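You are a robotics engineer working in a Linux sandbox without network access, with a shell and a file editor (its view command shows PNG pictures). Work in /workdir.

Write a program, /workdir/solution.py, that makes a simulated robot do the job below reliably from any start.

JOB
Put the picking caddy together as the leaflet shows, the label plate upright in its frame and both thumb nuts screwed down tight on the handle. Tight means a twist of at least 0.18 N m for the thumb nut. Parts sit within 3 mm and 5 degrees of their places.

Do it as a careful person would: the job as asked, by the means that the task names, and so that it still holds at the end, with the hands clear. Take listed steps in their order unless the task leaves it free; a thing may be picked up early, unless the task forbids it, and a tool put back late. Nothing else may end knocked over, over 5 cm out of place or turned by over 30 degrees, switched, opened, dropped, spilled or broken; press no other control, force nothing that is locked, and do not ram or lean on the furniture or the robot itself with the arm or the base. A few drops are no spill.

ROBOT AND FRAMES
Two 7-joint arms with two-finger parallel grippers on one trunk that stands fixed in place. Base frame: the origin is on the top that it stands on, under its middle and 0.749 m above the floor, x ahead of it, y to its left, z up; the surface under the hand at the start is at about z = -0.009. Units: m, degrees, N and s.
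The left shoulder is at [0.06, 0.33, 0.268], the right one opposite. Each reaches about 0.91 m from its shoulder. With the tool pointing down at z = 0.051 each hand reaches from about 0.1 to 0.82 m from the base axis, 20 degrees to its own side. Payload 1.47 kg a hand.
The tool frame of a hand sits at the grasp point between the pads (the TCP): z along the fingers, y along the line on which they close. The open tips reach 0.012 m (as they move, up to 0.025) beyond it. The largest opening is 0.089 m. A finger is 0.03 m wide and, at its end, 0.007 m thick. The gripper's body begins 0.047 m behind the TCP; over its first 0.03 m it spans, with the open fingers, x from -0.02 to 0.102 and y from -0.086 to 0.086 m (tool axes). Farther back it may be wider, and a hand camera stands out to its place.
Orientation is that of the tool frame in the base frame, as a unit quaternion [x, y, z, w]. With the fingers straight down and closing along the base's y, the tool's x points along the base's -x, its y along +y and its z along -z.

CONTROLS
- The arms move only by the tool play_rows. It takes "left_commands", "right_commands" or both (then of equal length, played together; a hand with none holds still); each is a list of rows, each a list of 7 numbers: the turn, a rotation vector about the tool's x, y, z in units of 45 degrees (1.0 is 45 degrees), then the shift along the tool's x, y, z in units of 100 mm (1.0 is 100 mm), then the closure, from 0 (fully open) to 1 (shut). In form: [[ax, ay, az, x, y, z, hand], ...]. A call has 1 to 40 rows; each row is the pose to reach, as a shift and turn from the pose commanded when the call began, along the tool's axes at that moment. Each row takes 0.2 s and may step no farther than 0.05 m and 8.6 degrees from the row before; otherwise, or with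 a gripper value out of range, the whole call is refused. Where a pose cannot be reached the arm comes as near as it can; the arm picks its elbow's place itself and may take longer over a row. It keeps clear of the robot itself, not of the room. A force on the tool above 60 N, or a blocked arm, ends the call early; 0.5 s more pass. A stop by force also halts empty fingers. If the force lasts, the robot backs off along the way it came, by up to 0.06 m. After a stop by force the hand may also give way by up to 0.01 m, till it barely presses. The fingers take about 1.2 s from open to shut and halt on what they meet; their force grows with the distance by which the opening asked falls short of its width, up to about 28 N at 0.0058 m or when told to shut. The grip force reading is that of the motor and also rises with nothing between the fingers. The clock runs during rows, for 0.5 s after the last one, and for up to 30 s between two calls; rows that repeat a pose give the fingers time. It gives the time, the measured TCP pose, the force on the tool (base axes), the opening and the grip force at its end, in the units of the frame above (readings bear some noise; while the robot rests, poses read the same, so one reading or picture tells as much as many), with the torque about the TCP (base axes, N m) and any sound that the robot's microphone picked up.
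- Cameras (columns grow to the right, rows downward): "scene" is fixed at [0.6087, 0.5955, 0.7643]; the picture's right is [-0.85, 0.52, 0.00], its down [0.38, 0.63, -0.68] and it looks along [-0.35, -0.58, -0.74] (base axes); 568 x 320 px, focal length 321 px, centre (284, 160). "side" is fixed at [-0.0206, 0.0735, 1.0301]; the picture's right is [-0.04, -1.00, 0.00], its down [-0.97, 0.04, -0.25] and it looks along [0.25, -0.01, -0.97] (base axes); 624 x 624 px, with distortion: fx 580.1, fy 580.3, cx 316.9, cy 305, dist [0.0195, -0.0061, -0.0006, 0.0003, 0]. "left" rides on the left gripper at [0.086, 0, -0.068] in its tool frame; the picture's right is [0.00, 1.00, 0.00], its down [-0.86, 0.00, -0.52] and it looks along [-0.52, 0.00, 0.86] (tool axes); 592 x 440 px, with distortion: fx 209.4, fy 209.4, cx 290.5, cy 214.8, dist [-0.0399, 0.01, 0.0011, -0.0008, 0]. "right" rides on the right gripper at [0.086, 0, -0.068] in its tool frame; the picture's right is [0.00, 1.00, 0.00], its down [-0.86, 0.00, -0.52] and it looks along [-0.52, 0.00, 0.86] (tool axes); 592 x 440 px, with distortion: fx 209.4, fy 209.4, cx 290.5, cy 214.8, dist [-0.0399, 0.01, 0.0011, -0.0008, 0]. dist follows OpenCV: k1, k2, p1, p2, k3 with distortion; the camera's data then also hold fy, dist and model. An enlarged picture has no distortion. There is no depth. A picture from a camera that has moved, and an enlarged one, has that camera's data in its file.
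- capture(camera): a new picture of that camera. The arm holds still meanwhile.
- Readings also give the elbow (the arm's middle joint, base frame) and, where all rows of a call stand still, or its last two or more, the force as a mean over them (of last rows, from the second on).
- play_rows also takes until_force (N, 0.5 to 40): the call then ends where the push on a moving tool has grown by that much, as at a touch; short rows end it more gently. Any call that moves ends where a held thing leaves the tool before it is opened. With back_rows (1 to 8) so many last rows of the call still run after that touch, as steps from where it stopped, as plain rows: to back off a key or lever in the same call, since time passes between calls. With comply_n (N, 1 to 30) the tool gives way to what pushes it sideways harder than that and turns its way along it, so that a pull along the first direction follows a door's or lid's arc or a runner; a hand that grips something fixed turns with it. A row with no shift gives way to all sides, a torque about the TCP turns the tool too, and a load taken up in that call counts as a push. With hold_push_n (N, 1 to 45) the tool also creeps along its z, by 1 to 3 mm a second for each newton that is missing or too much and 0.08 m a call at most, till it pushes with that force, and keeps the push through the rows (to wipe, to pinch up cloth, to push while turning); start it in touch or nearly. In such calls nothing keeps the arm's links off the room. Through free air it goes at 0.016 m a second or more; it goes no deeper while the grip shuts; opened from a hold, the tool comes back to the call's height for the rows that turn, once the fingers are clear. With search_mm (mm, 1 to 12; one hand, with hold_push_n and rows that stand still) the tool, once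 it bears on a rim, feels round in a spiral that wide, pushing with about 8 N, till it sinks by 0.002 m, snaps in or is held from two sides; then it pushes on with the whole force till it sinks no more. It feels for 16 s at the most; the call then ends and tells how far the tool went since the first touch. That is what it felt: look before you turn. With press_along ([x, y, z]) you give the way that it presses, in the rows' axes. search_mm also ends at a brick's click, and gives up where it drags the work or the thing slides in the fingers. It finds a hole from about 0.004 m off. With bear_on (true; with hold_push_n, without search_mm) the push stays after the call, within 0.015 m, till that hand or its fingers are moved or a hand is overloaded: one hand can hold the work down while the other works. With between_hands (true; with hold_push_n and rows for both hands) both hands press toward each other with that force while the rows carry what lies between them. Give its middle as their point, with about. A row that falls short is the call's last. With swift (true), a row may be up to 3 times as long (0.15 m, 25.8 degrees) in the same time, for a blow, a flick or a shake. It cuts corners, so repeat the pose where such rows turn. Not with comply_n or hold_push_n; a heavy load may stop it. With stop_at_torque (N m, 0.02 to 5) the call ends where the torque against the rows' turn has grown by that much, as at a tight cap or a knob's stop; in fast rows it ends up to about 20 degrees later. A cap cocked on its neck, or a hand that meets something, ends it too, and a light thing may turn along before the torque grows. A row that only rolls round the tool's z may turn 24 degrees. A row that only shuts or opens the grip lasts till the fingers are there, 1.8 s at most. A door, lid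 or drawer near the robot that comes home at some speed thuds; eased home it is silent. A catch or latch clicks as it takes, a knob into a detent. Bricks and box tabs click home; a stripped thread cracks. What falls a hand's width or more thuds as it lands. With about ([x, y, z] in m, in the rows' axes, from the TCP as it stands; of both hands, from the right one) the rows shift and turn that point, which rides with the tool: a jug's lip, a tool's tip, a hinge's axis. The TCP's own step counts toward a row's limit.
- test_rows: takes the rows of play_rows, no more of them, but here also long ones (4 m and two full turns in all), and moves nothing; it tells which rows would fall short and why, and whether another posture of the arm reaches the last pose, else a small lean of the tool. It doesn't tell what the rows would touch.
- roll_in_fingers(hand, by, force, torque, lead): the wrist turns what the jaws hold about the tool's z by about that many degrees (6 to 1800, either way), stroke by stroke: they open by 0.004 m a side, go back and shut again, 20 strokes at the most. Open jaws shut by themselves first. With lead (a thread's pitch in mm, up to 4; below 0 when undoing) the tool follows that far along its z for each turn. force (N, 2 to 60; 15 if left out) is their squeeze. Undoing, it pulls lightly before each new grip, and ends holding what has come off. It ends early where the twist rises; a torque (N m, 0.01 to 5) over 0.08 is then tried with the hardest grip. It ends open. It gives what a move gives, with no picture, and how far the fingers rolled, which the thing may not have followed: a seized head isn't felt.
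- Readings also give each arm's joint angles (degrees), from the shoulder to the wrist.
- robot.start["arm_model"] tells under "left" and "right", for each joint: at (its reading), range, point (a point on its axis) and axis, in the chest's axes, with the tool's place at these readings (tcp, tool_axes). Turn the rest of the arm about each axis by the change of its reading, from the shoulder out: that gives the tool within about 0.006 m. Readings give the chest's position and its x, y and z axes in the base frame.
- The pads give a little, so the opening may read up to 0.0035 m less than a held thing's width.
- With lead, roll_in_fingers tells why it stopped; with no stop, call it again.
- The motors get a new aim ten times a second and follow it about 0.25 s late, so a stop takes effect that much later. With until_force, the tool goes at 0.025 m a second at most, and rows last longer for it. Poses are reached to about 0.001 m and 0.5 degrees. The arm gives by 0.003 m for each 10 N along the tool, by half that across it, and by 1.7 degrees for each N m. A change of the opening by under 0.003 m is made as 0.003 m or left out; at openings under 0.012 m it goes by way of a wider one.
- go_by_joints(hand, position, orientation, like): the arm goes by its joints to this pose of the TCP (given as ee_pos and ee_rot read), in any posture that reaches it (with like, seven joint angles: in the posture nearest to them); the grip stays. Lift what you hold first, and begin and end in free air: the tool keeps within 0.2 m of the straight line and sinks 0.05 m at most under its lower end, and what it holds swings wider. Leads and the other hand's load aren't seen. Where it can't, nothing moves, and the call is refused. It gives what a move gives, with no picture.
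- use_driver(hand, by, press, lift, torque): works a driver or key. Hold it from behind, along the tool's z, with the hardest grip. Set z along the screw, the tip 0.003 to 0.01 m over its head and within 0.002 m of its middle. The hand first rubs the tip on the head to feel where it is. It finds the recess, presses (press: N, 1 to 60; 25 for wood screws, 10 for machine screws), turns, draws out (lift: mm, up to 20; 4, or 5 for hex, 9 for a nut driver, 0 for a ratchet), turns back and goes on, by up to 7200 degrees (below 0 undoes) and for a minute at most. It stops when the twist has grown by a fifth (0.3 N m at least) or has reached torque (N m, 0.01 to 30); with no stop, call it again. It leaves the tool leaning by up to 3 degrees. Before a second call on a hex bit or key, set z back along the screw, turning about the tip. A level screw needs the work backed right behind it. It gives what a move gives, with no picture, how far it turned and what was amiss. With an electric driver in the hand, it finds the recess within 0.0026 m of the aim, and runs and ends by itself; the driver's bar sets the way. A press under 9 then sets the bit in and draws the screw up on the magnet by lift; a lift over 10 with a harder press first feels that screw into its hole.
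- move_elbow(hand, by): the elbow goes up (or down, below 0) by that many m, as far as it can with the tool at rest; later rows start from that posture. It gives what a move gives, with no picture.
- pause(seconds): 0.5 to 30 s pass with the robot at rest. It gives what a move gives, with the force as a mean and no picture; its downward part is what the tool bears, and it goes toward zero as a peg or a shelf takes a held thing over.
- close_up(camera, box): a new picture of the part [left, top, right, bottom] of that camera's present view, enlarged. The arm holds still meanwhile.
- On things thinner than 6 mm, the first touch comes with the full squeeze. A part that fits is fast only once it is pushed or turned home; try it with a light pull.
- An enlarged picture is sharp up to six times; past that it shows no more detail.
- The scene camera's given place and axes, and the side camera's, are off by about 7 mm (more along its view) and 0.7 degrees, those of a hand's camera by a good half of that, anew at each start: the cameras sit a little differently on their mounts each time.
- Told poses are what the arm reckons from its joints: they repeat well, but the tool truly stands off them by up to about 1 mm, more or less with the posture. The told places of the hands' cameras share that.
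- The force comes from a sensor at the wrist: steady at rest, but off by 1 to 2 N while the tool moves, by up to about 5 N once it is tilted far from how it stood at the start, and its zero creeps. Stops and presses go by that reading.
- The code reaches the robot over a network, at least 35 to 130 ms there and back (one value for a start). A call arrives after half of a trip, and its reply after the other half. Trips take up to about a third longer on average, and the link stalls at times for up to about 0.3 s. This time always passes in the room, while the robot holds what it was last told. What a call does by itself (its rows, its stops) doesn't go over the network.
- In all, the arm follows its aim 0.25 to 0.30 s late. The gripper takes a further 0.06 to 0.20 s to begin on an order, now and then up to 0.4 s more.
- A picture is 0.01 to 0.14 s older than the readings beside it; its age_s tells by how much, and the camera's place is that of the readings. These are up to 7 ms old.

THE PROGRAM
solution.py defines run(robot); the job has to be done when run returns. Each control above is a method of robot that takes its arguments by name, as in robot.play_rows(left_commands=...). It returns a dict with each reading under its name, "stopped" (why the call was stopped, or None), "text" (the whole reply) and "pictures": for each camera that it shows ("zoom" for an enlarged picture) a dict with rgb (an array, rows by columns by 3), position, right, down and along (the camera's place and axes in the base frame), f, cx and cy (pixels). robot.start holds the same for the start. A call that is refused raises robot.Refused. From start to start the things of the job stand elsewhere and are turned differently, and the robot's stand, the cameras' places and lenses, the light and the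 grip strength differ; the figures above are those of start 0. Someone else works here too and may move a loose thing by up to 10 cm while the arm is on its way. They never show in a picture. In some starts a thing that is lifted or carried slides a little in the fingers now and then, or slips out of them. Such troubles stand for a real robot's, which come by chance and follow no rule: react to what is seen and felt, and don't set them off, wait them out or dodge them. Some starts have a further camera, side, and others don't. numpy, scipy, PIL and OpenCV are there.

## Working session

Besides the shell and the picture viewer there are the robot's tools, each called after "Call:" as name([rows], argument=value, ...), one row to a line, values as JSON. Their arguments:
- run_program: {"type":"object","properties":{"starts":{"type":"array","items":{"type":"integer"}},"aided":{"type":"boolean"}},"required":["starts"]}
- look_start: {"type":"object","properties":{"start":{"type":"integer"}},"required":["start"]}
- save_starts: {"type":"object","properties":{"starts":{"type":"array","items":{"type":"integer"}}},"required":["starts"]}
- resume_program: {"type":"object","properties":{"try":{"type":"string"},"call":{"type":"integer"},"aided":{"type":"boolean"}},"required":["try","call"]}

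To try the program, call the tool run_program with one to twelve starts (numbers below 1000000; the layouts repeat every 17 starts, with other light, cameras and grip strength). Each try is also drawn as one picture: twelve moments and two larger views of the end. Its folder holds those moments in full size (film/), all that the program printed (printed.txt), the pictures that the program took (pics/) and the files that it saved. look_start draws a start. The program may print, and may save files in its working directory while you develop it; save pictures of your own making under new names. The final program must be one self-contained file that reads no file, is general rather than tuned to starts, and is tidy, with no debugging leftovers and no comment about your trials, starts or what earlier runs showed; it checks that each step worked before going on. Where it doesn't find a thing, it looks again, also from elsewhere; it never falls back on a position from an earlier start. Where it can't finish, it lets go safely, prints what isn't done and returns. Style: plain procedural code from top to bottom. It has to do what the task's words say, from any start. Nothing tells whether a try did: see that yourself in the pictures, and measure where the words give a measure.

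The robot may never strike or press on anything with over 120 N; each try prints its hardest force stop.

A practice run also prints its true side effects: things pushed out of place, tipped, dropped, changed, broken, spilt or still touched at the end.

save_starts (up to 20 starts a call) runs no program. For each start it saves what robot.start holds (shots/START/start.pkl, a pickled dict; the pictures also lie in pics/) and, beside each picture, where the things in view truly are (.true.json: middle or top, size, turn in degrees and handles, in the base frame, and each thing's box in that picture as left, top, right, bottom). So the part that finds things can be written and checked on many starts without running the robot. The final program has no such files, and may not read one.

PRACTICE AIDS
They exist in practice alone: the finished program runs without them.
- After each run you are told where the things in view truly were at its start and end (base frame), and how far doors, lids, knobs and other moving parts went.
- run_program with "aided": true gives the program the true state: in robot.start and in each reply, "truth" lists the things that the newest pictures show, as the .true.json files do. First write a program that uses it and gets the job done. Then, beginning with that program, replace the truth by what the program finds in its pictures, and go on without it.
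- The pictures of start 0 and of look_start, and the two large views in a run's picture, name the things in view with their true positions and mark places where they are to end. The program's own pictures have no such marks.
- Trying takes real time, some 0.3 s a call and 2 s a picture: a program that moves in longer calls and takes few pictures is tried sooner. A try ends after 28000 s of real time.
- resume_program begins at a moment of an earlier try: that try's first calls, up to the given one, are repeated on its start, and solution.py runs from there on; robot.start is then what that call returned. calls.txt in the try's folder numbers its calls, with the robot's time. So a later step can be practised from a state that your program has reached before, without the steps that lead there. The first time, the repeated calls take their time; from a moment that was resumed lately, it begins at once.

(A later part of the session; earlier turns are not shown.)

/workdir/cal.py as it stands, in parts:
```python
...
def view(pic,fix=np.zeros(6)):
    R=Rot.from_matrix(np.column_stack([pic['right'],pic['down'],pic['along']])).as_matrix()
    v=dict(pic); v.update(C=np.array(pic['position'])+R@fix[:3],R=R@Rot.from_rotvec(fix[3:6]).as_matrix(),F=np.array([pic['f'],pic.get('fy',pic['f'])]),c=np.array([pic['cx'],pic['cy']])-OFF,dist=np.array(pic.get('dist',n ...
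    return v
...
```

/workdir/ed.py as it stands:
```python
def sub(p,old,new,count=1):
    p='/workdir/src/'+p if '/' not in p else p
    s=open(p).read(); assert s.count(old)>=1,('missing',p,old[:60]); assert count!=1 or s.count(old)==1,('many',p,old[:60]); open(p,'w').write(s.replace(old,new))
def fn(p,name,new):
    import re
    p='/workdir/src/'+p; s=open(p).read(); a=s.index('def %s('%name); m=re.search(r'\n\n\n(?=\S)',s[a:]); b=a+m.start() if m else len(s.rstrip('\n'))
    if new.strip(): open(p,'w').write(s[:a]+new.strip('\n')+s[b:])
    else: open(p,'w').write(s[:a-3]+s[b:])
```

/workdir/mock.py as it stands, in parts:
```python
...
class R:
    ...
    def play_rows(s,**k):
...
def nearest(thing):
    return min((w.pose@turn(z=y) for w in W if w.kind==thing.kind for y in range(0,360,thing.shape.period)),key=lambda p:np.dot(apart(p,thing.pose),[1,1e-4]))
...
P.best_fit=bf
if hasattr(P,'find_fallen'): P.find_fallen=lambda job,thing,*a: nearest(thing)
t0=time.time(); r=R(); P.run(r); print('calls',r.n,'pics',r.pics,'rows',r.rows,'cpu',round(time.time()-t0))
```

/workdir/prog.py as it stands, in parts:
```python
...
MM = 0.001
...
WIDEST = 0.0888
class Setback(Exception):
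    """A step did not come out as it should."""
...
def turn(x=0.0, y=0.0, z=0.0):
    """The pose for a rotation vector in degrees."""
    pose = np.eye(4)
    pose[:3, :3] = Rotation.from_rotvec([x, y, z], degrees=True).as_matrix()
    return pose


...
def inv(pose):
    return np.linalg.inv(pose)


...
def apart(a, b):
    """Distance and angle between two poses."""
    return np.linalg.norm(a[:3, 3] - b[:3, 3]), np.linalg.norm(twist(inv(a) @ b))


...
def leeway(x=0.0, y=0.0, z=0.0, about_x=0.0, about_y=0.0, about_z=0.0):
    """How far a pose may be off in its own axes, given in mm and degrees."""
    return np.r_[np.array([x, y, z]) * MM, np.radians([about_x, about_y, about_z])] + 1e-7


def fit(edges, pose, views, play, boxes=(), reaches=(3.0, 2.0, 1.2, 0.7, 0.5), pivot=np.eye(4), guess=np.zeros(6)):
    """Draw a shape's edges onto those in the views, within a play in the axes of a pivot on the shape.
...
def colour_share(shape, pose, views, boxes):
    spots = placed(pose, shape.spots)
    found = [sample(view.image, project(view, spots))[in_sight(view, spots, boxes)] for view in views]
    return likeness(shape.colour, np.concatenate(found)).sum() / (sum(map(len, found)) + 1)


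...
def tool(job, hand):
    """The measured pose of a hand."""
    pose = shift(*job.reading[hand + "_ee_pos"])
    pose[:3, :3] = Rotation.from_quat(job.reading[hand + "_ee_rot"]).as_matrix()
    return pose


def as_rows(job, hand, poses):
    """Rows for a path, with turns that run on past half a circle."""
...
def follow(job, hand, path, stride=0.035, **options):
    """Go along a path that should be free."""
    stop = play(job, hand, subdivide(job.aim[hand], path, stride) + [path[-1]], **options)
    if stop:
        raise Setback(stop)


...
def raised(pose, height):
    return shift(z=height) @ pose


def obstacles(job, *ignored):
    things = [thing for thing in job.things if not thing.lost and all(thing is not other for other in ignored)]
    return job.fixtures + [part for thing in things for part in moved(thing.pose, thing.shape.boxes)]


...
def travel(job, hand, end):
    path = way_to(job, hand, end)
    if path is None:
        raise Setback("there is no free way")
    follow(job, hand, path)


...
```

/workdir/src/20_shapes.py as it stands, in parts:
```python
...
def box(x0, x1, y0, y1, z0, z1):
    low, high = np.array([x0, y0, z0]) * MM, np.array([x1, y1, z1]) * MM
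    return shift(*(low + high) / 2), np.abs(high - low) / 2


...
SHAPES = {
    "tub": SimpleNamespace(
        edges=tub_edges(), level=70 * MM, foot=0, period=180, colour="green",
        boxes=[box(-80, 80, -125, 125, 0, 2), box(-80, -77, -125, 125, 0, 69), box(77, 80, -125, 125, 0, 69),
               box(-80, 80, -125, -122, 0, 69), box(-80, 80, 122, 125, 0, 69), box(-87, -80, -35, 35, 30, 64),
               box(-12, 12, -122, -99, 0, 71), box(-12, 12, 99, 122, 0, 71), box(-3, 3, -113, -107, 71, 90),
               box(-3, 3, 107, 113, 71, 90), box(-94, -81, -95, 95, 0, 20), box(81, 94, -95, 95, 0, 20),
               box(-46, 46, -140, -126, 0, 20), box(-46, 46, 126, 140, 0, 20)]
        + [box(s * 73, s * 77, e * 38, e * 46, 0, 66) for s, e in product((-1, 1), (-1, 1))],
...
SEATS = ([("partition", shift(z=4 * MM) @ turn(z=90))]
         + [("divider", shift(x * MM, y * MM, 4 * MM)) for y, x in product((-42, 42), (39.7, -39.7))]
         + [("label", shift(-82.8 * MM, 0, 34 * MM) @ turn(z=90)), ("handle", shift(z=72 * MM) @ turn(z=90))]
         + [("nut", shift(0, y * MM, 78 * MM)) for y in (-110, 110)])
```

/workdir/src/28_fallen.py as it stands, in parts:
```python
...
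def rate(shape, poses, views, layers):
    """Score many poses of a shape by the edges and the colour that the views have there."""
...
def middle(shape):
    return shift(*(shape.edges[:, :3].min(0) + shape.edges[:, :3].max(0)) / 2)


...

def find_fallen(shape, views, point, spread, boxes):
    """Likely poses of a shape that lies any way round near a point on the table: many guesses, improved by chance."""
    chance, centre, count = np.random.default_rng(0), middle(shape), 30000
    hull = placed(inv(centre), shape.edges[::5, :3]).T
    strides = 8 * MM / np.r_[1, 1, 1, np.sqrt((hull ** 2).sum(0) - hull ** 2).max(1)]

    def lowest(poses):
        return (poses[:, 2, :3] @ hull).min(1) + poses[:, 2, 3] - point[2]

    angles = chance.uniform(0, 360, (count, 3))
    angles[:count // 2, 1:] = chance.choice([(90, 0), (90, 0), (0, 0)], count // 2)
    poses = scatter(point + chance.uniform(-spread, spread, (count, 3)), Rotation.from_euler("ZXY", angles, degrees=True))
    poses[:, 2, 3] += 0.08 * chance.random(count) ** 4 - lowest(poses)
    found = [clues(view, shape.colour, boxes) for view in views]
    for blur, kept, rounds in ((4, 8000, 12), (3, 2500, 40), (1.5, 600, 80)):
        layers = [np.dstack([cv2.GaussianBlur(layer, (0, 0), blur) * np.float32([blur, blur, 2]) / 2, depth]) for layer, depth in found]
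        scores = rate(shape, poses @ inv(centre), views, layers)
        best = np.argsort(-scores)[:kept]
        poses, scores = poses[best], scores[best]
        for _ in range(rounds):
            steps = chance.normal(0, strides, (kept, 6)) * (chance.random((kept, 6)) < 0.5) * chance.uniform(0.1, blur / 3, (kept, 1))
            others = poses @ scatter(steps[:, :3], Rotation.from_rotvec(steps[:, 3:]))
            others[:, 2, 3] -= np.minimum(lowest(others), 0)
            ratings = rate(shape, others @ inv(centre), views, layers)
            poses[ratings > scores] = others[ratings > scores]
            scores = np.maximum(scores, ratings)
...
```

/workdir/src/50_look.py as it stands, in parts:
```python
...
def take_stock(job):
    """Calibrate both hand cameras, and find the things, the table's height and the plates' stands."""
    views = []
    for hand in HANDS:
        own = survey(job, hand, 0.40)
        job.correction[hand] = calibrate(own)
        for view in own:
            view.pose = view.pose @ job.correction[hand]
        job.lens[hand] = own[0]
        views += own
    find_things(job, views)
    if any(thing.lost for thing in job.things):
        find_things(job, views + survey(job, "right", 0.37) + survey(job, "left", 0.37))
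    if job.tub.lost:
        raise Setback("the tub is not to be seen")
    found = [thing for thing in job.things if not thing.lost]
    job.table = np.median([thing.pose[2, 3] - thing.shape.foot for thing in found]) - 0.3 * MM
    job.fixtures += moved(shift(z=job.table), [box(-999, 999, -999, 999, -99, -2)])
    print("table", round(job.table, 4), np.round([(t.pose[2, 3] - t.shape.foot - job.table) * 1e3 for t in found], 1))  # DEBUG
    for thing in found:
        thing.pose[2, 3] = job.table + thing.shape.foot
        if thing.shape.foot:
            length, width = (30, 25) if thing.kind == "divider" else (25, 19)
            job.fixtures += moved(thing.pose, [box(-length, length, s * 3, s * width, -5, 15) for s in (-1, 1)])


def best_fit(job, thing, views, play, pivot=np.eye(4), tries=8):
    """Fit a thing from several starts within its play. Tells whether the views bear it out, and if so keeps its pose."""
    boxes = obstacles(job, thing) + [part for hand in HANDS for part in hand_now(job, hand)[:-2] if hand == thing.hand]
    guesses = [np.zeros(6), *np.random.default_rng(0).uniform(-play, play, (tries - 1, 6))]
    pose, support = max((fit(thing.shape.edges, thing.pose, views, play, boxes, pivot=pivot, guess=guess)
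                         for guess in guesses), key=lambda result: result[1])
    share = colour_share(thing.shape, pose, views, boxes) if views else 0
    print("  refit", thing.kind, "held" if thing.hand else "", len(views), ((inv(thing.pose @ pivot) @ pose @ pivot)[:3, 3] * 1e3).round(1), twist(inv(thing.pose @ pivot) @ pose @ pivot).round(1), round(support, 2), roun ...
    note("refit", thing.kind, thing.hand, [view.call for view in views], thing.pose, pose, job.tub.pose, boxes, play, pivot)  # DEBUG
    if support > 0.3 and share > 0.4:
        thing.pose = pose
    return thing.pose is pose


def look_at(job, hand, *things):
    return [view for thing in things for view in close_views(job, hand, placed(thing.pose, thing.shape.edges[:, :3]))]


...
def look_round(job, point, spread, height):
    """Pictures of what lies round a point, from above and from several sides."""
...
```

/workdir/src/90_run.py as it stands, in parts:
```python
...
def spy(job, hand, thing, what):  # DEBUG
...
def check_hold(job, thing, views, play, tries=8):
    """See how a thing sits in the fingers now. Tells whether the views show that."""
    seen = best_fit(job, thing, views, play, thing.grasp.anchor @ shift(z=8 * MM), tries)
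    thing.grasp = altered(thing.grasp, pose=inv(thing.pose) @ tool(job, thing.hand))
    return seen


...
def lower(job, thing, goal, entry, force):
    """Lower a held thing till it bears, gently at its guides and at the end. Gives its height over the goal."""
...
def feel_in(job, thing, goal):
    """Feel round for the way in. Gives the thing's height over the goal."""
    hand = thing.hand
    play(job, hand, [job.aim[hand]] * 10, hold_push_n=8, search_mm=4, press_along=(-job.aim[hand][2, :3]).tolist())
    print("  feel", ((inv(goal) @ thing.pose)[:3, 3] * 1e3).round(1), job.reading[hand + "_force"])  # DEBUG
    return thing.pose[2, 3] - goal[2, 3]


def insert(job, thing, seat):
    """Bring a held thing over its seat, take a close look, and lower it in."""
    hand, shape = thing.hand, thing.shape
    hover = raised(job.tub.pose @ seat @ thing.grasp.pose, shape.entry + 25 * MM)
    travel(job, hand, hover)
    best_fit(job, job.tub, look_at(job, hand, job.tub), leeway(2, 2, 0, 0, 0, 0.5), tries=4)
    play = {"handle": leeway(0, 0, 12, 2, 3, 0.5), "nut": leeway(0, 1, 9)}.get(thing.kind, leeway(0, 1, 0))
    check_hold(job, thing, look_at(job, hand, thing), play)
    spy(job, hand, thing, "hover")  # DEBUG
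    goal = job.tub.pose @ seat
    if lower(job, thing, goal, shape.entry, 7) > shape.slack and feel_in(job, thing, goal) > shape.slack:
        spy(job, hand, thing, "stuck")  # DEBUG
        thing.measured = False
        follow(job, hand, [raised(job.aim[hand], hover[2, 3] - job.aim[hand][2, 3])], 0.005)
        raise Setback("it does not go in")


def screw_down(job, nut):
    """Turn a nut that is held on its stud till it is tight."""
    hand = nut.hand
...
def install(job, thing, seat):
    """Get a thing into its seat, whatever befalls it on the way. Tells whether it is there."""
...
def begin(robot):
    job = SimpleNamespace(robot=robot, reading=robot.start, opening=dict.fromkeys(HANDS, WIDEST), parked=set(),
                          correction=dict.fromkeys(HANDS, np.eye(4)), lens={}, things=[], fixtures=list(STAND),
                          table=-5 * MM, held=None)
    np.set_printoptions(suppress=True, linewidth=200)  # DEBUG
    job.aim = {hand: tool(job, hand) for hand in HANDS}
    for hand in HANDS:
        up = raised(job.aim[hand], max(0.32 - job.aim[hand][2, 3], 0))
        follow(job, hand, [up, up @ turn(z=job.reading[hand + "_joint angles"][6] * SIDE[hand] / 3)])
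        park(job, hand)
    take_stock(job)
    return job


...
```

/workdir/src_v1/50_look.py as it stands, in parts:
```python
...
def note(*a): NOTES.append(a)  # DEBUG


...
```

```bash
cd /workdir && python3 - <<'E'
from ed import *
sub('20_shapes.py','''box(-94, -81, -95, 95, 0, 20), box(81, 94, -95, 95, 0, 20),
               box(-46, 46, -140, -126, 0, 20), box(-46, 46, 126, 140, 0, 20)]''','''box(-97, -81, -90, 90, 0, 18), box(81, 97, -90, 90, 0, 18),
               box(-45, 45, -142, -126, 0, 18), box(-45, 45, 126, 142, 0, 18)]''')
sub('50_look.py','''length, width = (30, 25) if thing.kind == "divider" else (25, 19)''','''length, width = {"partition": (25, 20), "divider": (30, 24), "label": (19, 19)}[thing.kind]''')
sub('28_fallen.py','def find_fallen(shape, views, point, spread, boxes):','def find_fallen(shape, views, point, spread, boxes, taken):')
sub('28_fallen.py','middle(shape), 30000','middle(shape), 90000')
sub('28_fallen.py','((4, 8000, 12), (3, 2500, 40), (1.5, 600, 80))','((4, 20000, 12), (3, 5000, 40), (1.5, 1200, 80))')
sub('28_fallen.py','''        scores = rate(shape, poses @ inv(centre), views, layers)
''','''        scores = np.concatenate([rate(shape, part @ inv(centre), views, layers) for part in np.array_split(poses, 10)])
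        for pose in taken:
            scores[np.linalg.norm((poses - pose @ centre)[:, :3, 3], axis=1) < 15 * MM] = 0
''')
fn('50_look.py','search','''
def ranked(shape, poses, views, boxes):
    """Fit some poses freely. Gives their merits and the fitted poses, best first."""
    fits = [fit(shape.edges, pose, views, leeway(5, 5, 5, 8, 8, 8), boxes, pivot=middle(shape)) for pose in poses]
    return sorted(((support * colour_share(shape, pose, views, boxes), pose) for pose, support in fits), key=lambda entry: -entry[0])


def search(job, thing):
    """Find a thing that has fallen or was moved: first near its last place, then farther round."""
    shape, boxes, found = thing.shape, obstacles(job, thing), []
    centre = middle(shape)
    taken = [other.pose for other in job.things if other.kind == thing.kind and not other.lost]
    last = np.r_[(thing.pose @ centre)[:2, 3], job.table]
    tiles = [np.array([x, y, job.table]) for x, y in product((0.15, 0.45), np.arange(-0.75, 0.8, 0.25))]
    for point in [last] + sorted(tiles, key=lambda tile: np.linalg.norm(tile - last))[:8]:
        views = look_round(job, point, 0.17, 0.32)
        likely = ranked(shape, find_fallen(shape, views, point, 0.18, boxes, taken), views, boxes) if views else []
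        note("search", thing.kind, [view.call for view in views], point, job.table, boxes, job.tub.pose, taken, likely)  # DEBUG
        print("  search", point.round(2), len(views), [round(m, 2) for m, _ in likely[:3]])  # DEBUG
        for merit, pose in likely[:1]:
            if merit > 0.25:
                views = look_round(job, (pose @ centre)[:3, 3], 0.8 * shape.edges[:, 0].max(), 0.26) or views
                flips = [pose @ centre @ turn(y=angle) @ inv(centre) for angle in (0, 90, 180, 270)]
                found += ranked(shape, flips, views, boxes)
                note("verify", thing.kind, [view.call for view in views], boxes, found[-4:])  # DEBUG
                print("  verify", (found[-4][1] @ centre)[:3, 3].round(3), found[-4][1][2, :3].round(2), len(views), [round(m, 2) for m, _ in found[-4:-2]])  # DEBUG
        if any(merit > 0.42 for merit, _ in found):
            break
    merit, pose = max(found, key=lambda entry: entry[0], default=(0, None))
    if merit < 0.25:
        raise Setback("it is nowhere to be seen")
    thing.pose, thing.lost, thing.measured = pose, False, True
''')
fn('90_run.py','insert','''
def insert(job, thing, seat):
    """Bring a held thing over its seat, take a close look, and lower it in."""
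    hand, shape = thing.hand, thing.shape
    hover = raised(job.tub.pose @ seat @ thing.grasp.pose, shape.entry + 25 * MM)
    play = {"handle": leeway(0, 0, 12, 2, 3, 0.5), "nut": leeway(0, 1, 9)}.get(thing.kind, leeway(0, 1, 0))
    travel(job, hand, hover)
    for _ in range(2):
        best_fit(job, job.tub, look_at(job, hand, job.tub), leeway(2, 2, 0, 0, 0, 0.5), tries=4)
        check_hold(job, thing, look_at(job, hand, thing), play)
        spy(job, hand, thing, "hover")  # DEBUG
        goal = job.tub.pose @ seat
        if lower(job, thing, goal, shape.entry, 7) < shape.slack or feel_in(job, thing, goal) < shape.slack:
            return
        spy(job, hand, thing, "stuck")  # DEBUG
        follow(job, hand, [raised(job.aim[hand], hover[2, 3] - job.aim[hand][2, 3])], 0.005)
    thing.measured = False
    raise Setback("it does not go in")
''')
sub('90_run.py','''    np.set_printoptions(suppress=True, linewidth=200)  # DEBUG''','''    np.set_printoptions(suppress=True, linewidth=200, legacy="1.25")  # DEBUG''')
sub('50_look.py','if support > 0.3 and share > 0.4:','if support > 0.27 and share > 0.4:')
sub('/workdir/mock.py','''P.find_fallen=lambda job,thing,*a: nearest(thing)''','''P.find_fallen=lambda shape,views,point,spread,boxes,taken: [w.pose for w in W if SHAPES[w.kind] is shape and all(apart(w.pose,t)[0]>.01 for t in taken)]; P.ranked=lambda shape,poses,*a: [(.6,p) for p in poses]''')
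E
cat > x2.py <<'E'


# dev only: let go of each thing once on its way, to practise finding and picking up
def run(robot):
    global play
    job = begin(robot); plain = play
    rng = np.random.default_rng(int(abs(robot.start["left_ee_pos"][0]) * 1e5) + SEED); state = SimpleNamespace(thing=None, rows=None)
    def play(job, hand, poses, **options):
        t = job.held
        if t is state.thing and t is not None and t.hand == hand and len(poses) > 6:
            k = int(rng.integers(2, 5)) if rng.random() < EARLY else int(rng.integers(5, len(poses)))
            state.thing = None; rows = (poses + poses[-1:] * 3)[:min(k + 2, 38)]; cmd = as_rows(job, hand, rows)
            for r in cmd[hand + "_commands"][-3:]: r[6] = 1 - (t.grasp.width + 0.012) / WIDEST
            job.reading = job.robot.play_rows(**cmd); job.aim[hand] = tool(job, hand); print("   DROP", k, len(poses))
            plain(job, hand, [job.aim[hand]] * 4); poses = poses[k + 1:]
        return plain(job, hand, poses, **options)
    done = 0
    for kind, seat in SEATS:
        thing = min((thing for thing in job.things if thing.kind == kind and not thing.seated), key=lambda thing: thing.pose[1, 3])
        state.thing = thing if rng.random() < CHANCE[kind] else None
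        if install(job, thing, seat): done += 1
        else:
            print("FAILED", kind); thing.seated = True
            if thing.hand or kind in ("partition", "handle"): break
    print("END", done)
SEED = 0; EARLY = 0.7; CHANCE = dict(partition=0.5, divider=0.6, label=1, handle=1, nut=1)
E
python3 -c "import numpy; print(numpy.__version__)"; export OMP_NUM_THREADS=1; sh build.sh; python3 mock.py 5 partition divider label handle nut 2>&1 | grep -v "found\|refit\|gripped\|down" | cut -c1-150 | tail -60; sh build.sh x2.py
```

```text
2.3.5
table -0.0043 [0.3 0.3 0.3 0.3 0.3 0.3 0.3 0.3 0.3 0.3 0.3]
 plan partition right seat0.0 [  0.37  22.71   0.07 250.29  -0.    -0.  ] [  0.47  60.9    0.07 212.1   -0.    -0.  ] 1 0.004 [ 0.  0. 67.]
   play the held thing left the tool 210.7 0.0 [0.0, 0.0, 0.0] 0 []
SETBACK partition it slipped out of the fingers
  search [ 0.39 -0.1  -0.  ] 4 [0.6]
  verify [ 0.457 -0.322  0.003] [0. 1. 0.] 4 [0.6, 0.6]
 plan partition right hand12.1 [  0.41  -5.03   0.02 107.92   0.    -0.  ] [  0.32  22.05   0.22 158.12  45.    -0.32] 1 0.067 [-45.   0.  34.]
 plan partition left seat0.3 [  0.57 -63.27   0.23 243.1  -45.    -0.32] [  0.34 -46.84   0.07 139.84   0.     0.  ] 1 0.004 [ 0.  0. 67.]
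DONE partition
 plan divider left seat0.0 [  0.29  -9.66   0.07 192.66   0.    -0.  ] [  0.39 -46.37   0.07 229.37   0.    -0.  ] 1 0.003 [ 0.  0. 64.]
   play the held thing left the tool 174.4 5.7 [0.0, 0.0, 0.0] 0 []
SETBACK divider it slipped out of the fingers
  search [ 0.42  0.19 -0.  ] 4 [0.6]
  verify [ 0.311 -0.086 -0.002] [0. 1. 0.] 4 [0.6, 0.6]
 plan divider right hand12.5 [  0.34  43.36   0.01 203.22   0.     0.  ] [  0.32  21.61   0.22 248.39  45.14   0.  ] 1 0.074 [ 0.  0. 19.]
 plan divider left seat1.1 [  0.58 -58.86   0.24 238.86 -44.86  -0.  ] [  0.39 -46.37   0.07  49.37   0.    -0.  ] 1 0.003 [ 0.  0. 64.]
DONE divider
 plan divider left seat0.0 [  0.28   0.41   0.07 182.59   0.    -0.  ] [  0.35 -56.33   0.07 239.33   0.    -0.  ] 1 0.003 [ 0.  0. 64.]
DONE divider
 plan divider left seat0.0 [  0.28  10.63   0.07 172.37   0.    -0.  ] [  0.34 -36.98   0.07 219.98   0.    -0.  ] 1 0.003 [ 0.  0. 64.]
DONE divider
 plan divider left seat0.0 [  0.29  20.42   0.07 162.58   0.    -0.  ] [  0.28 -47.51   0.07 230.51   0.    -0.  ] 1 0.003 [ 0.  0. 64.]
DONE divider
 plan label right seat4.8 [  0.68  75.66   0.06 197.34   7.99   0.42] [  0.43  70.12   0.09 202.88   7.99   0.42] 3 0.003 [ 0.  0. 50.]
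   play the held thing left the tool 177.0 7.3 [0.0, 0.0, 0.0] 0 []
SETBACK label it slipped out of the fingers
  search [ 0.16  0.25 -0.  ] 3 [0.6]
  verify [ 0.387 -0.34  -0.002] [0. 1. 0.] 4 [0.6, 0.6]
 plan label right hand12.4 [  0.33  -1.72   0.02 164.89   0.    -0.  ] [  0.32  21.25   0.22 248.75  45.14   0.  ] 1 0.061 [ 0.  0. 25.]
 plan label left seat1.2 [  0.59 -59.22   0.24 239.22 -44.86   0.  ] [  0.29 -59.42   0.09 152.42   0.     0.  ] 1 0.003 [ 0.  0. 50.]
DONE label
 plan handle left seat0.2 [  0.63 -66.71   0.06 174.71  -0.    -0.  ] [  0.34 -46.84   0.13 139.84  -0.    -0.  ] 1 0.016 [-0.  0. 64.]
   play the held thing left the tool 231.6 10.5 [0.0, 0.0, 0.0] 0 []
SETBACK handle it slipped out of the fingers
  search [ 0.3  -0.15 -0.  ] 4 [0.6]
  verify [ 0.335 -0.324  0.007] [ 0.    1.   -0.09] 4 [0.6, 0.6]
 plan handle right seat11.1 [  0.31  -7.15   0.02  32.27 -24.2   51.61] [  0.53  62.3    0.11 120.7   -1.99  37.95] 1 0.015 [-55.   8.  27.]
DONE handle
 plan nut right table10.1 [  0.11  67.84   0.03 153.66 -19.88  22.47] [  0.32  40.47   0.03 117.03  11.48  27.72] 4 0.027 [ 0.  0. 16.]
   play the held thing left the tool 179.6 57.6 [0.0, 0.0, 0.0] 0 []
SETBACK nut it slipped out of the fingers
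  search [ 0.14 -0.16 -0.  ] 4 [0.6]
  verify [ 0.437 -0.108  0.011] [0. 0. 1.] 4 [0.6, 0.6]
 plan nut right seat0.8 [  0.44  30.42   0.02 161.25   0.    -0.  ] [  0.39  52.18   0.1  198.32   0.    -0.  ] 1 0.027 [ 0.  0. 16.]
 plan nut right seat2.2 [  0.39  52.18   0.1  198.32   0.    -0.  ] [  0.39  52.18   0.1  153.32   0.    -0.  ] 1 0.027 [ 0.  0. 16.]
  roll ['']
DONE nut
 plan nut right seat0.8 [  0.26  71.08   0.02 187.42  -0.     0.  ] [  0.57  66.79   0.1  183.71  -0.     0.  ] 1 0.027 [ 0.  0. 16.]
 plan nut right seat2.2 [  0.57  66.79   0.1  183.71  -0.     0.  ] [  0.57  66.79   0.1  138.71  -0.     0.  ] 1 0.027 [ 0.  0. 16.]
  roll ['']
DONE nut
ALL DONE
calls 525 pics 191 rows 2951 cpu 31
```

Call:
run_program(starts=[0,2,8,10,15,16,18,9], aided=true)

```text
start 0: the program ran to its end; ended at 2139 s after 1538 calls; force stops 0; side effects: none; picture: runs/017_start0/film.png
truly, at the start (base frame, m): long partition middle [0.381, -0.175, 0.029], turned -88.0 degrees; short divider middle [0.314, 0.442, 0.028], turned 2.0 degrees; short divider middle [0.316, 0.392, 0.028], turned 2.0 degrees; short divider middle [0.318, 0.343, 0.028], turned 2.0 degrees; short divider middle [0.321, 0.293, 0.028], turned 2.0 degrees; label plate middle [0.208, 0.343, 0.021], turned -88.0 degrees; carry handle middle [0.149, -0.164, 0.023], turned -161.0 degrees; thumb nut middle [0.281, -0.274, -0.001], turned -33.0 degrees; thumb nut middle [0.516, -0.152, -0.001], turned -4.0 degrees; leaflet middle [0.565, 0.199, 0.123], turned -72.0 degrees; caddy tub middle [0.265, 0.095, 0.036], turned -88.0 degrees
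truly, at the end (base frame, m): long partition middle [0.269, 0.095, 0.028], turned -88.0 degrees; short divider middle [0.228, 0.135, 0.027], turned 2.0 degrees; short divider middle [0.308, 0.138, 0.027], turned -178.0 degrees; short divider middle [0.232, 0.052, 0.027], turned 1.0 degrees; short divider middle [0.311, 0.054, 0.027], turned 3.0 degrees; label plate middle [0.245, 0.404, -0.008], turned -51.0 degrees; carry handle middle [0.269, 0.095, 0.095], turned 92.0 degrees; thumb nut middle [0.266, 0.205, 0.077], turned 151.0 degrees; thumb nut middle [0.273, -0.015, 0.077], turned -9.0 degrees; caddy tub middle [0.265, 0.095, 0.036], turned -88.0 degrees; leaflet middle [0.565, 0.199, 0.123], turned -72.0 degrees
[1538] END 8

start 2: the program ran to its end; ended at 2437 s after 1933 calls; force stops 0; side effects: none; picture: runs/017_start2/film.png
truly, at the start (base frame, m): long partition middle [0.406, 0.0, 0.029], turned -96.0 degrees; short divider middle [0.431, 0.621, 0.028], turned -6.0 degrees; short divider middle [0.425, 0.571, 0.028], turned -6.0 degrees; short divider middle [0.42, 0.522, 0.028], turned -6.0 degrees; short divider middle [0.415, 0.472, 0.028], turned -6.0 degrees; label plate middle [0.311, 0.538, 0.021], turned -96.0 degrees; carry handle middle [0.195, -0.114, 0.023], turned 21.0 degrees; thumb nut middle [0.488, 0.043, -0.001], turned 23.0 degrees; thumb nut middle [0.583, 0.007, -0.001], turned -76.0 degrees; caddy tub middle [0.331, 0.285, 0.036], turned -96.0 degrees; leaflet middle [0.614, 0.359, 0.124], turned -98.0 degrees
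truly, at the end (base frame, m): long partition middle [0.336, 0.285, 0.028], turned -96.0 degrees; short divider middle [0.302, 0.331, 0.027], turned -6.0 degrees; short divider middle [0.38, 0.322, 0.027], turned -6.0 degrees; short divider middle [0.088, 0.261, 0.023], turned -161.0 degrees; short divider middle [0.371, 0.239, 0.027], turned -6.0 degrees; label plate middle [0.253, 0.294, 0.05], turned -96.0 degrees; carry handle middle [0.336, 0.285, 0.095], turned 84.0 degrees; thumb nut middle [0.48, -0.07, -0.001], turned -22.0 degrees; thumb nut middle [0.531, 0.055, -0.001], turned -62.0 degrees; leaflet middle [0.614, 0.359, 0.124], turned -98.0 degrees
[1933] END 6

start 8: the program ran to its end; ended at 2307 s after 1525 calls; force stops 0; side effects: none; picture: runs/017_start8/film.png
truly, at the start (base frame, m): long partition middle [0.395, -0.21, 0.038], turned -88.0 degrees; short divider middle [0.329, 0.408, 0.036], turned 2.0 degrees; short divider middle [0.331, 0.358, 0.036], turned 2.0 degrees; short divider middle [0.333, 0.308, 0.036], turned 2.0 degrees; short divider middle [0.335, 0.258, 0.036], turned 2.0 degrees; label plate middle [0.223, 0.308, 0.029], turned -88.0 degrees; carry handle middle [0.34, -0.269, 0.031], turned -78.0 degrees; thumb nut middle [0.128, -0.211, 0.007], turned -8.0 degrees; thumb nut middle [0.053, -0.218, 0.007], turned 62.0 degrees; leaflet middle [0.507, 0.118, 0.132], turned -89.0 degrees; caddy tub middle [0.28, 0.061, 0.044], turned -88.0 degrees
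truly, at the end (base frame, m): 
[1525] END 7

start 10: the program ran to its end; ended at 3192 s after 3229 calls; force stops 0; side effects: none; picture: runs/017_start10/film.png
truly, at the start (base frame, m): long partition middle [0.405, -0.28, 0.029], turned -85.0 degrees; short divider middle [0.316, 0.335, 0.027], turned 5.0 degrees; short divider middle [0.32, 0.285, 0.027], turned 5.0 degrees; short divider middle [0.324, 0.235, 0.027], turned 5.0 degrees; short divider middle [0.328, 0.185, 0.027], turned 5.0 degrees; label plate middle [0.214, 0.231, 0.02], turned -85.0 degrees; carry handle middle [0.324, -0.322, 0.022], turned -101.0 degrees; thumb nut middle [0.545, -0.263, -0.002], turned -137.0 degrees; thumb nut middle [0.204, -0.372, -0.002], turned -158.0 degrees; leaflet middle [0.562, 0.021, 0.123], turned -90.0 degrees; caddy tub middle [0.28, -0.014, 0.035], turned -85.0 degrees
truly, at the end (base frame, m): long partition middle [0.285, -0.015, 0.028], turned -86.0 degrees; short divider middle [0.242, 0.024, 0.026], turned 4.0 degrees; short divider middle [0.321, 0.03, 0.026], turned 5.0 degrees; short divider middle [0.249, -0.059, 0.026], turned -176.0 degrees; short divider middle [0.328, -0.053, 0.026], turned -175.0 degrees; label plate middle [0.14, 0.203, -0.008], turned -82.0 degrees; carry handle middle [0.285, -0.015, 0.094], turned -86.0 degrees; thumb nut middle [0.665, -0.383, -0.002], turned -121.0 degrees; thumb nut middle [0.266, -0.262, -0.002], turned 176.0 degrees; caddy tub middle [0.281, -0.015, 0.035], turned -86.0 degrees
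[3229] END 6

start 15: the program ran to its end; ended at 1669 s after 1159 calls; force stops 0; side effects: none; picture: runs/017_start15/film.png
truly, at the start (base frame, m): long partition middle [0.378, -0.083, 0.032], turned -85.0 degrees; short divider middle [0.283, 0.531, 0.031], turned 5.0 degrees; short divider middle [0.288, 0.481, 0.031], turned 5.0 degrees; short divider middle [0.292, 0.431, 0.031], turned 5.0 degrees; short divider middle [0.296, 0.381, 0.031], turned 5.0 degrees; label plate middle [0.182, 0.426, 0.024], turned -85.0 degrees; carry handle middle [0.109, -0.12, 0.026], turned -83.0 degrees; thumb nut middle [0.116, 0.093, 0.002], turned 46.0 degrees; thumb nut middle [0.304, -0.044, 0.002], turned 77.0 degrees; leaflet middle [0.553, 0.154, 0.126], turned -81.0 degrees; caddy tub middle [0.25, 0.181, 0.039], turned -85.0 degrees
truly, at the end (base frame, m): long partition middle [0.253, 0.182, 0.031], turned -85.0 degrees; short divider middle [0.218, 0.136, 0.03], turned -175.0 degrees; short divider middle [0.21, 0.22, 0.032], turned 6.0 degrees; short divider middle [0.203, 0.258, 0.0], turned -81.0 degrees; short divider middle [0.296, 0.143, 0.03], turned 6.0 degrees; label plate middle [0.337, -0.066, 0.006], turned 95.0 degrees; carry handle middle [0.109, -0.12, 0.026], turned -83.0 degrees; thumb nut middle [0.116, 0.093, 0.002], turned 46.0 degrees; thumb nut middle [0.301, -0.042, 0.002], turned 67.0 degrees; leaflet middle [0.553, 0.154, 0.126], turned -81.0 degrees; caddy tub middle [0.249, 0.181, 0.039], turned -85.0 degrees
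[1159] END 5

start 16: the program ran to its end; ended at 1359 s after 933 calls; force stops 12, the hardest at 104 N; side effects: none; picture: runs/017_start16/film.png
truly, at the start (base frame, m): long partition middle [0.424, -0.238, 0.033], turned -85.0 degrees; short divider middle [0.326, 0.375, 0.032], turned 5.0 degrees; short divider middle [0.331, 0.325, 0.032], turned 5.0 degrees; short divider middle [0.336, 0.276, 0.032], turned 5.0 degrees; short divider middle [0.34, 0.226, 0.032], turned 5.0 degrees; label plate middle [0.226, 0.27, 0.025], turned -85.0 degrees; carry handle middle [0.384, -0.253, 0.027], turned -86.0 degrees; thumb nut middle [0.128, -0.033, 0.003], turned -149.0 degrees; thumb nut middle [0.312, -0.224, 0.003], turned -121.0 degrees; leaflet middle [0.615, 0.003, 0.127], turned -96.0 degrees; caddy tub middle [0.295, 0.026, 0.04], turned -85.0 degrees
truly, at the end (base frame, m): long partition middle [0.299, 0.026, 0.032], turned -85.0 degrees; short divider middle [0.256, 0.064, 0.031], turned 5.0 degrees; short divider middle [0.46, 0.337, 0.031], turned -86.0 degrees; short divider middle [0.264, -0.019, 0.031], turned 5.0 degrees; short divider middle [0.342, -0.012, 0.031], turned 6.0 degrees; label plate middle [0.157, 0.289, -0.004], turned -87.0 degrees; carry handle middle [0.384, -0.253, 0.027], turned -86.0 degrees; thumb nut middle [0.128, -0.033, 0.003], turned -149.0 degrees; thumb nut middle [0.312, -0.224, 0.003], turned -121.0 degrees; caddy tub middle [0.295, 0.026, 0.04], turned -85.0 degrees; leaflet middle [0.615, 0.003, 0.127], turned -96.0 degrees
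[933] END 4

start 18: the program ran to its end; ended at 3900 s after 2417 calls; force stops 0; side effects: none; picture: runs/017_start18/film.png
truly, at the start (base frame, m): long partition middle [0.375, -0.181, 0.029], turned -89.0 degrees; short divider middle [0.321, 0.438, 0.028], turned 1.0 degrees; short divider middle [0.322, 0.388, 0.028], turned 1.0 degrees; short divider middle [0.323, 0.338, 0.028], turned 1.0 degrees; short divider middle [0.324, 0.288, 0.028], turned 1.0 degrees; label plate middle [0.213, 0.34, 0.021], turned -89.0 degrees; carry handle middle [0.27, -0.206, 0.023], turned -83.0 degrees; thumb nut middle [0.13, 0.018, -0.001], turned 30.0 degrees; thumb nut middle [0.095, -0.193, -0.001], turned 72.0 degrees; leaflet middle [0.5, 0.15, 0.123], turned -89.0 degrees; caddy tub middle [0.265, 0.091, 0.036], turned -89.0 degrees
truly, at the end (base frame, m): long partition middle [0.269, 0.092, 0.028], turned -89.0 degrees; short divider middle [0.229, 0.132, 0.027], turned 1.0 degrees; short divider middle [0.308, 0.135, 0.027], turned 1.0 degrees; short divider middle [-0.014, 0.234, -0.008], turned -27.0 degrees; short divider middle [0.309, 0.05, 0.027], turned 1.0 degrees; label plate middle [0.275, 0.342, 0.003], turned -89.0 degrees; carry handle middle [0.268, 0.091, 0.095], turned 91.0 degrees; thumb nut middle [0.112, -0.072, 0.004], turned 90.0 degrees; thumb nut middle [0.271, -0.018, 0.076], turned 79.0 degrees
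[2417] END 6

start 9: the program ran to its end; ended at 2374 s after 1822 calls; force stops 0; side effects: none; picture: runs/017_start9/film.png
truly, at the start (base frame, m): long partition middle [0.355, -0.365, 0.035], turned -97.0 degrees; short divider middle [0.387, 0.255, 0.033], turned -7.0 degrees; short divider middle [0.381, 0.205, 0.033], turned -7.0 degrees; short divider middle [0.375, 0.156, 0.033], turned -7.0 degrees; short divider middle [0.37, 0.106, 0.033], turned -7.0 degrees; label plate middle [0.267, 0.173, 0.026], turned -97.0 degrees; carry handle middle [0.468, -0.438, 0.028], turned -100.0 degrees; thumb nut middle [0.118, -0.266, 0.004], turned -7.0 degrees; thumb nut middle [0.293, -0.315, 0.004], turned 172.0 degrees; leaflet middle [0.63, -0.074, 0.129], turned -107.0 degrees; caddy tub middle [0.284, -0.08, 0.041], turned -97.0 degrees
truly, at the end (base frame, m): long partition middle [0.288, -0.079, 0.034], turned 83.0 degrees; short divider middle [0.253, -0.033, 0.032], turned 174.0 degrees; short divider middle [0.332, -0.042, 0.032], turned -7.0 degrees; short divider middle [0.244, -0.117, 0.032], turned -7.0 degrees; short divider middle [0.323, -0.126, 0.032], turned 173.0 degrees; label plate middle [0.206, -0.07, 0.055], turned 84.0 degrees; carry handle middle [0.288, -0.079, 0.1], turned 84.0 degrees; thumb nut middle [0.118, -0.266, 0.004], turned -7.0 degrees; thumb nut middle [0.377, -0.286, 0.004], turned 160.0 degrees
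[1822] END 7
```

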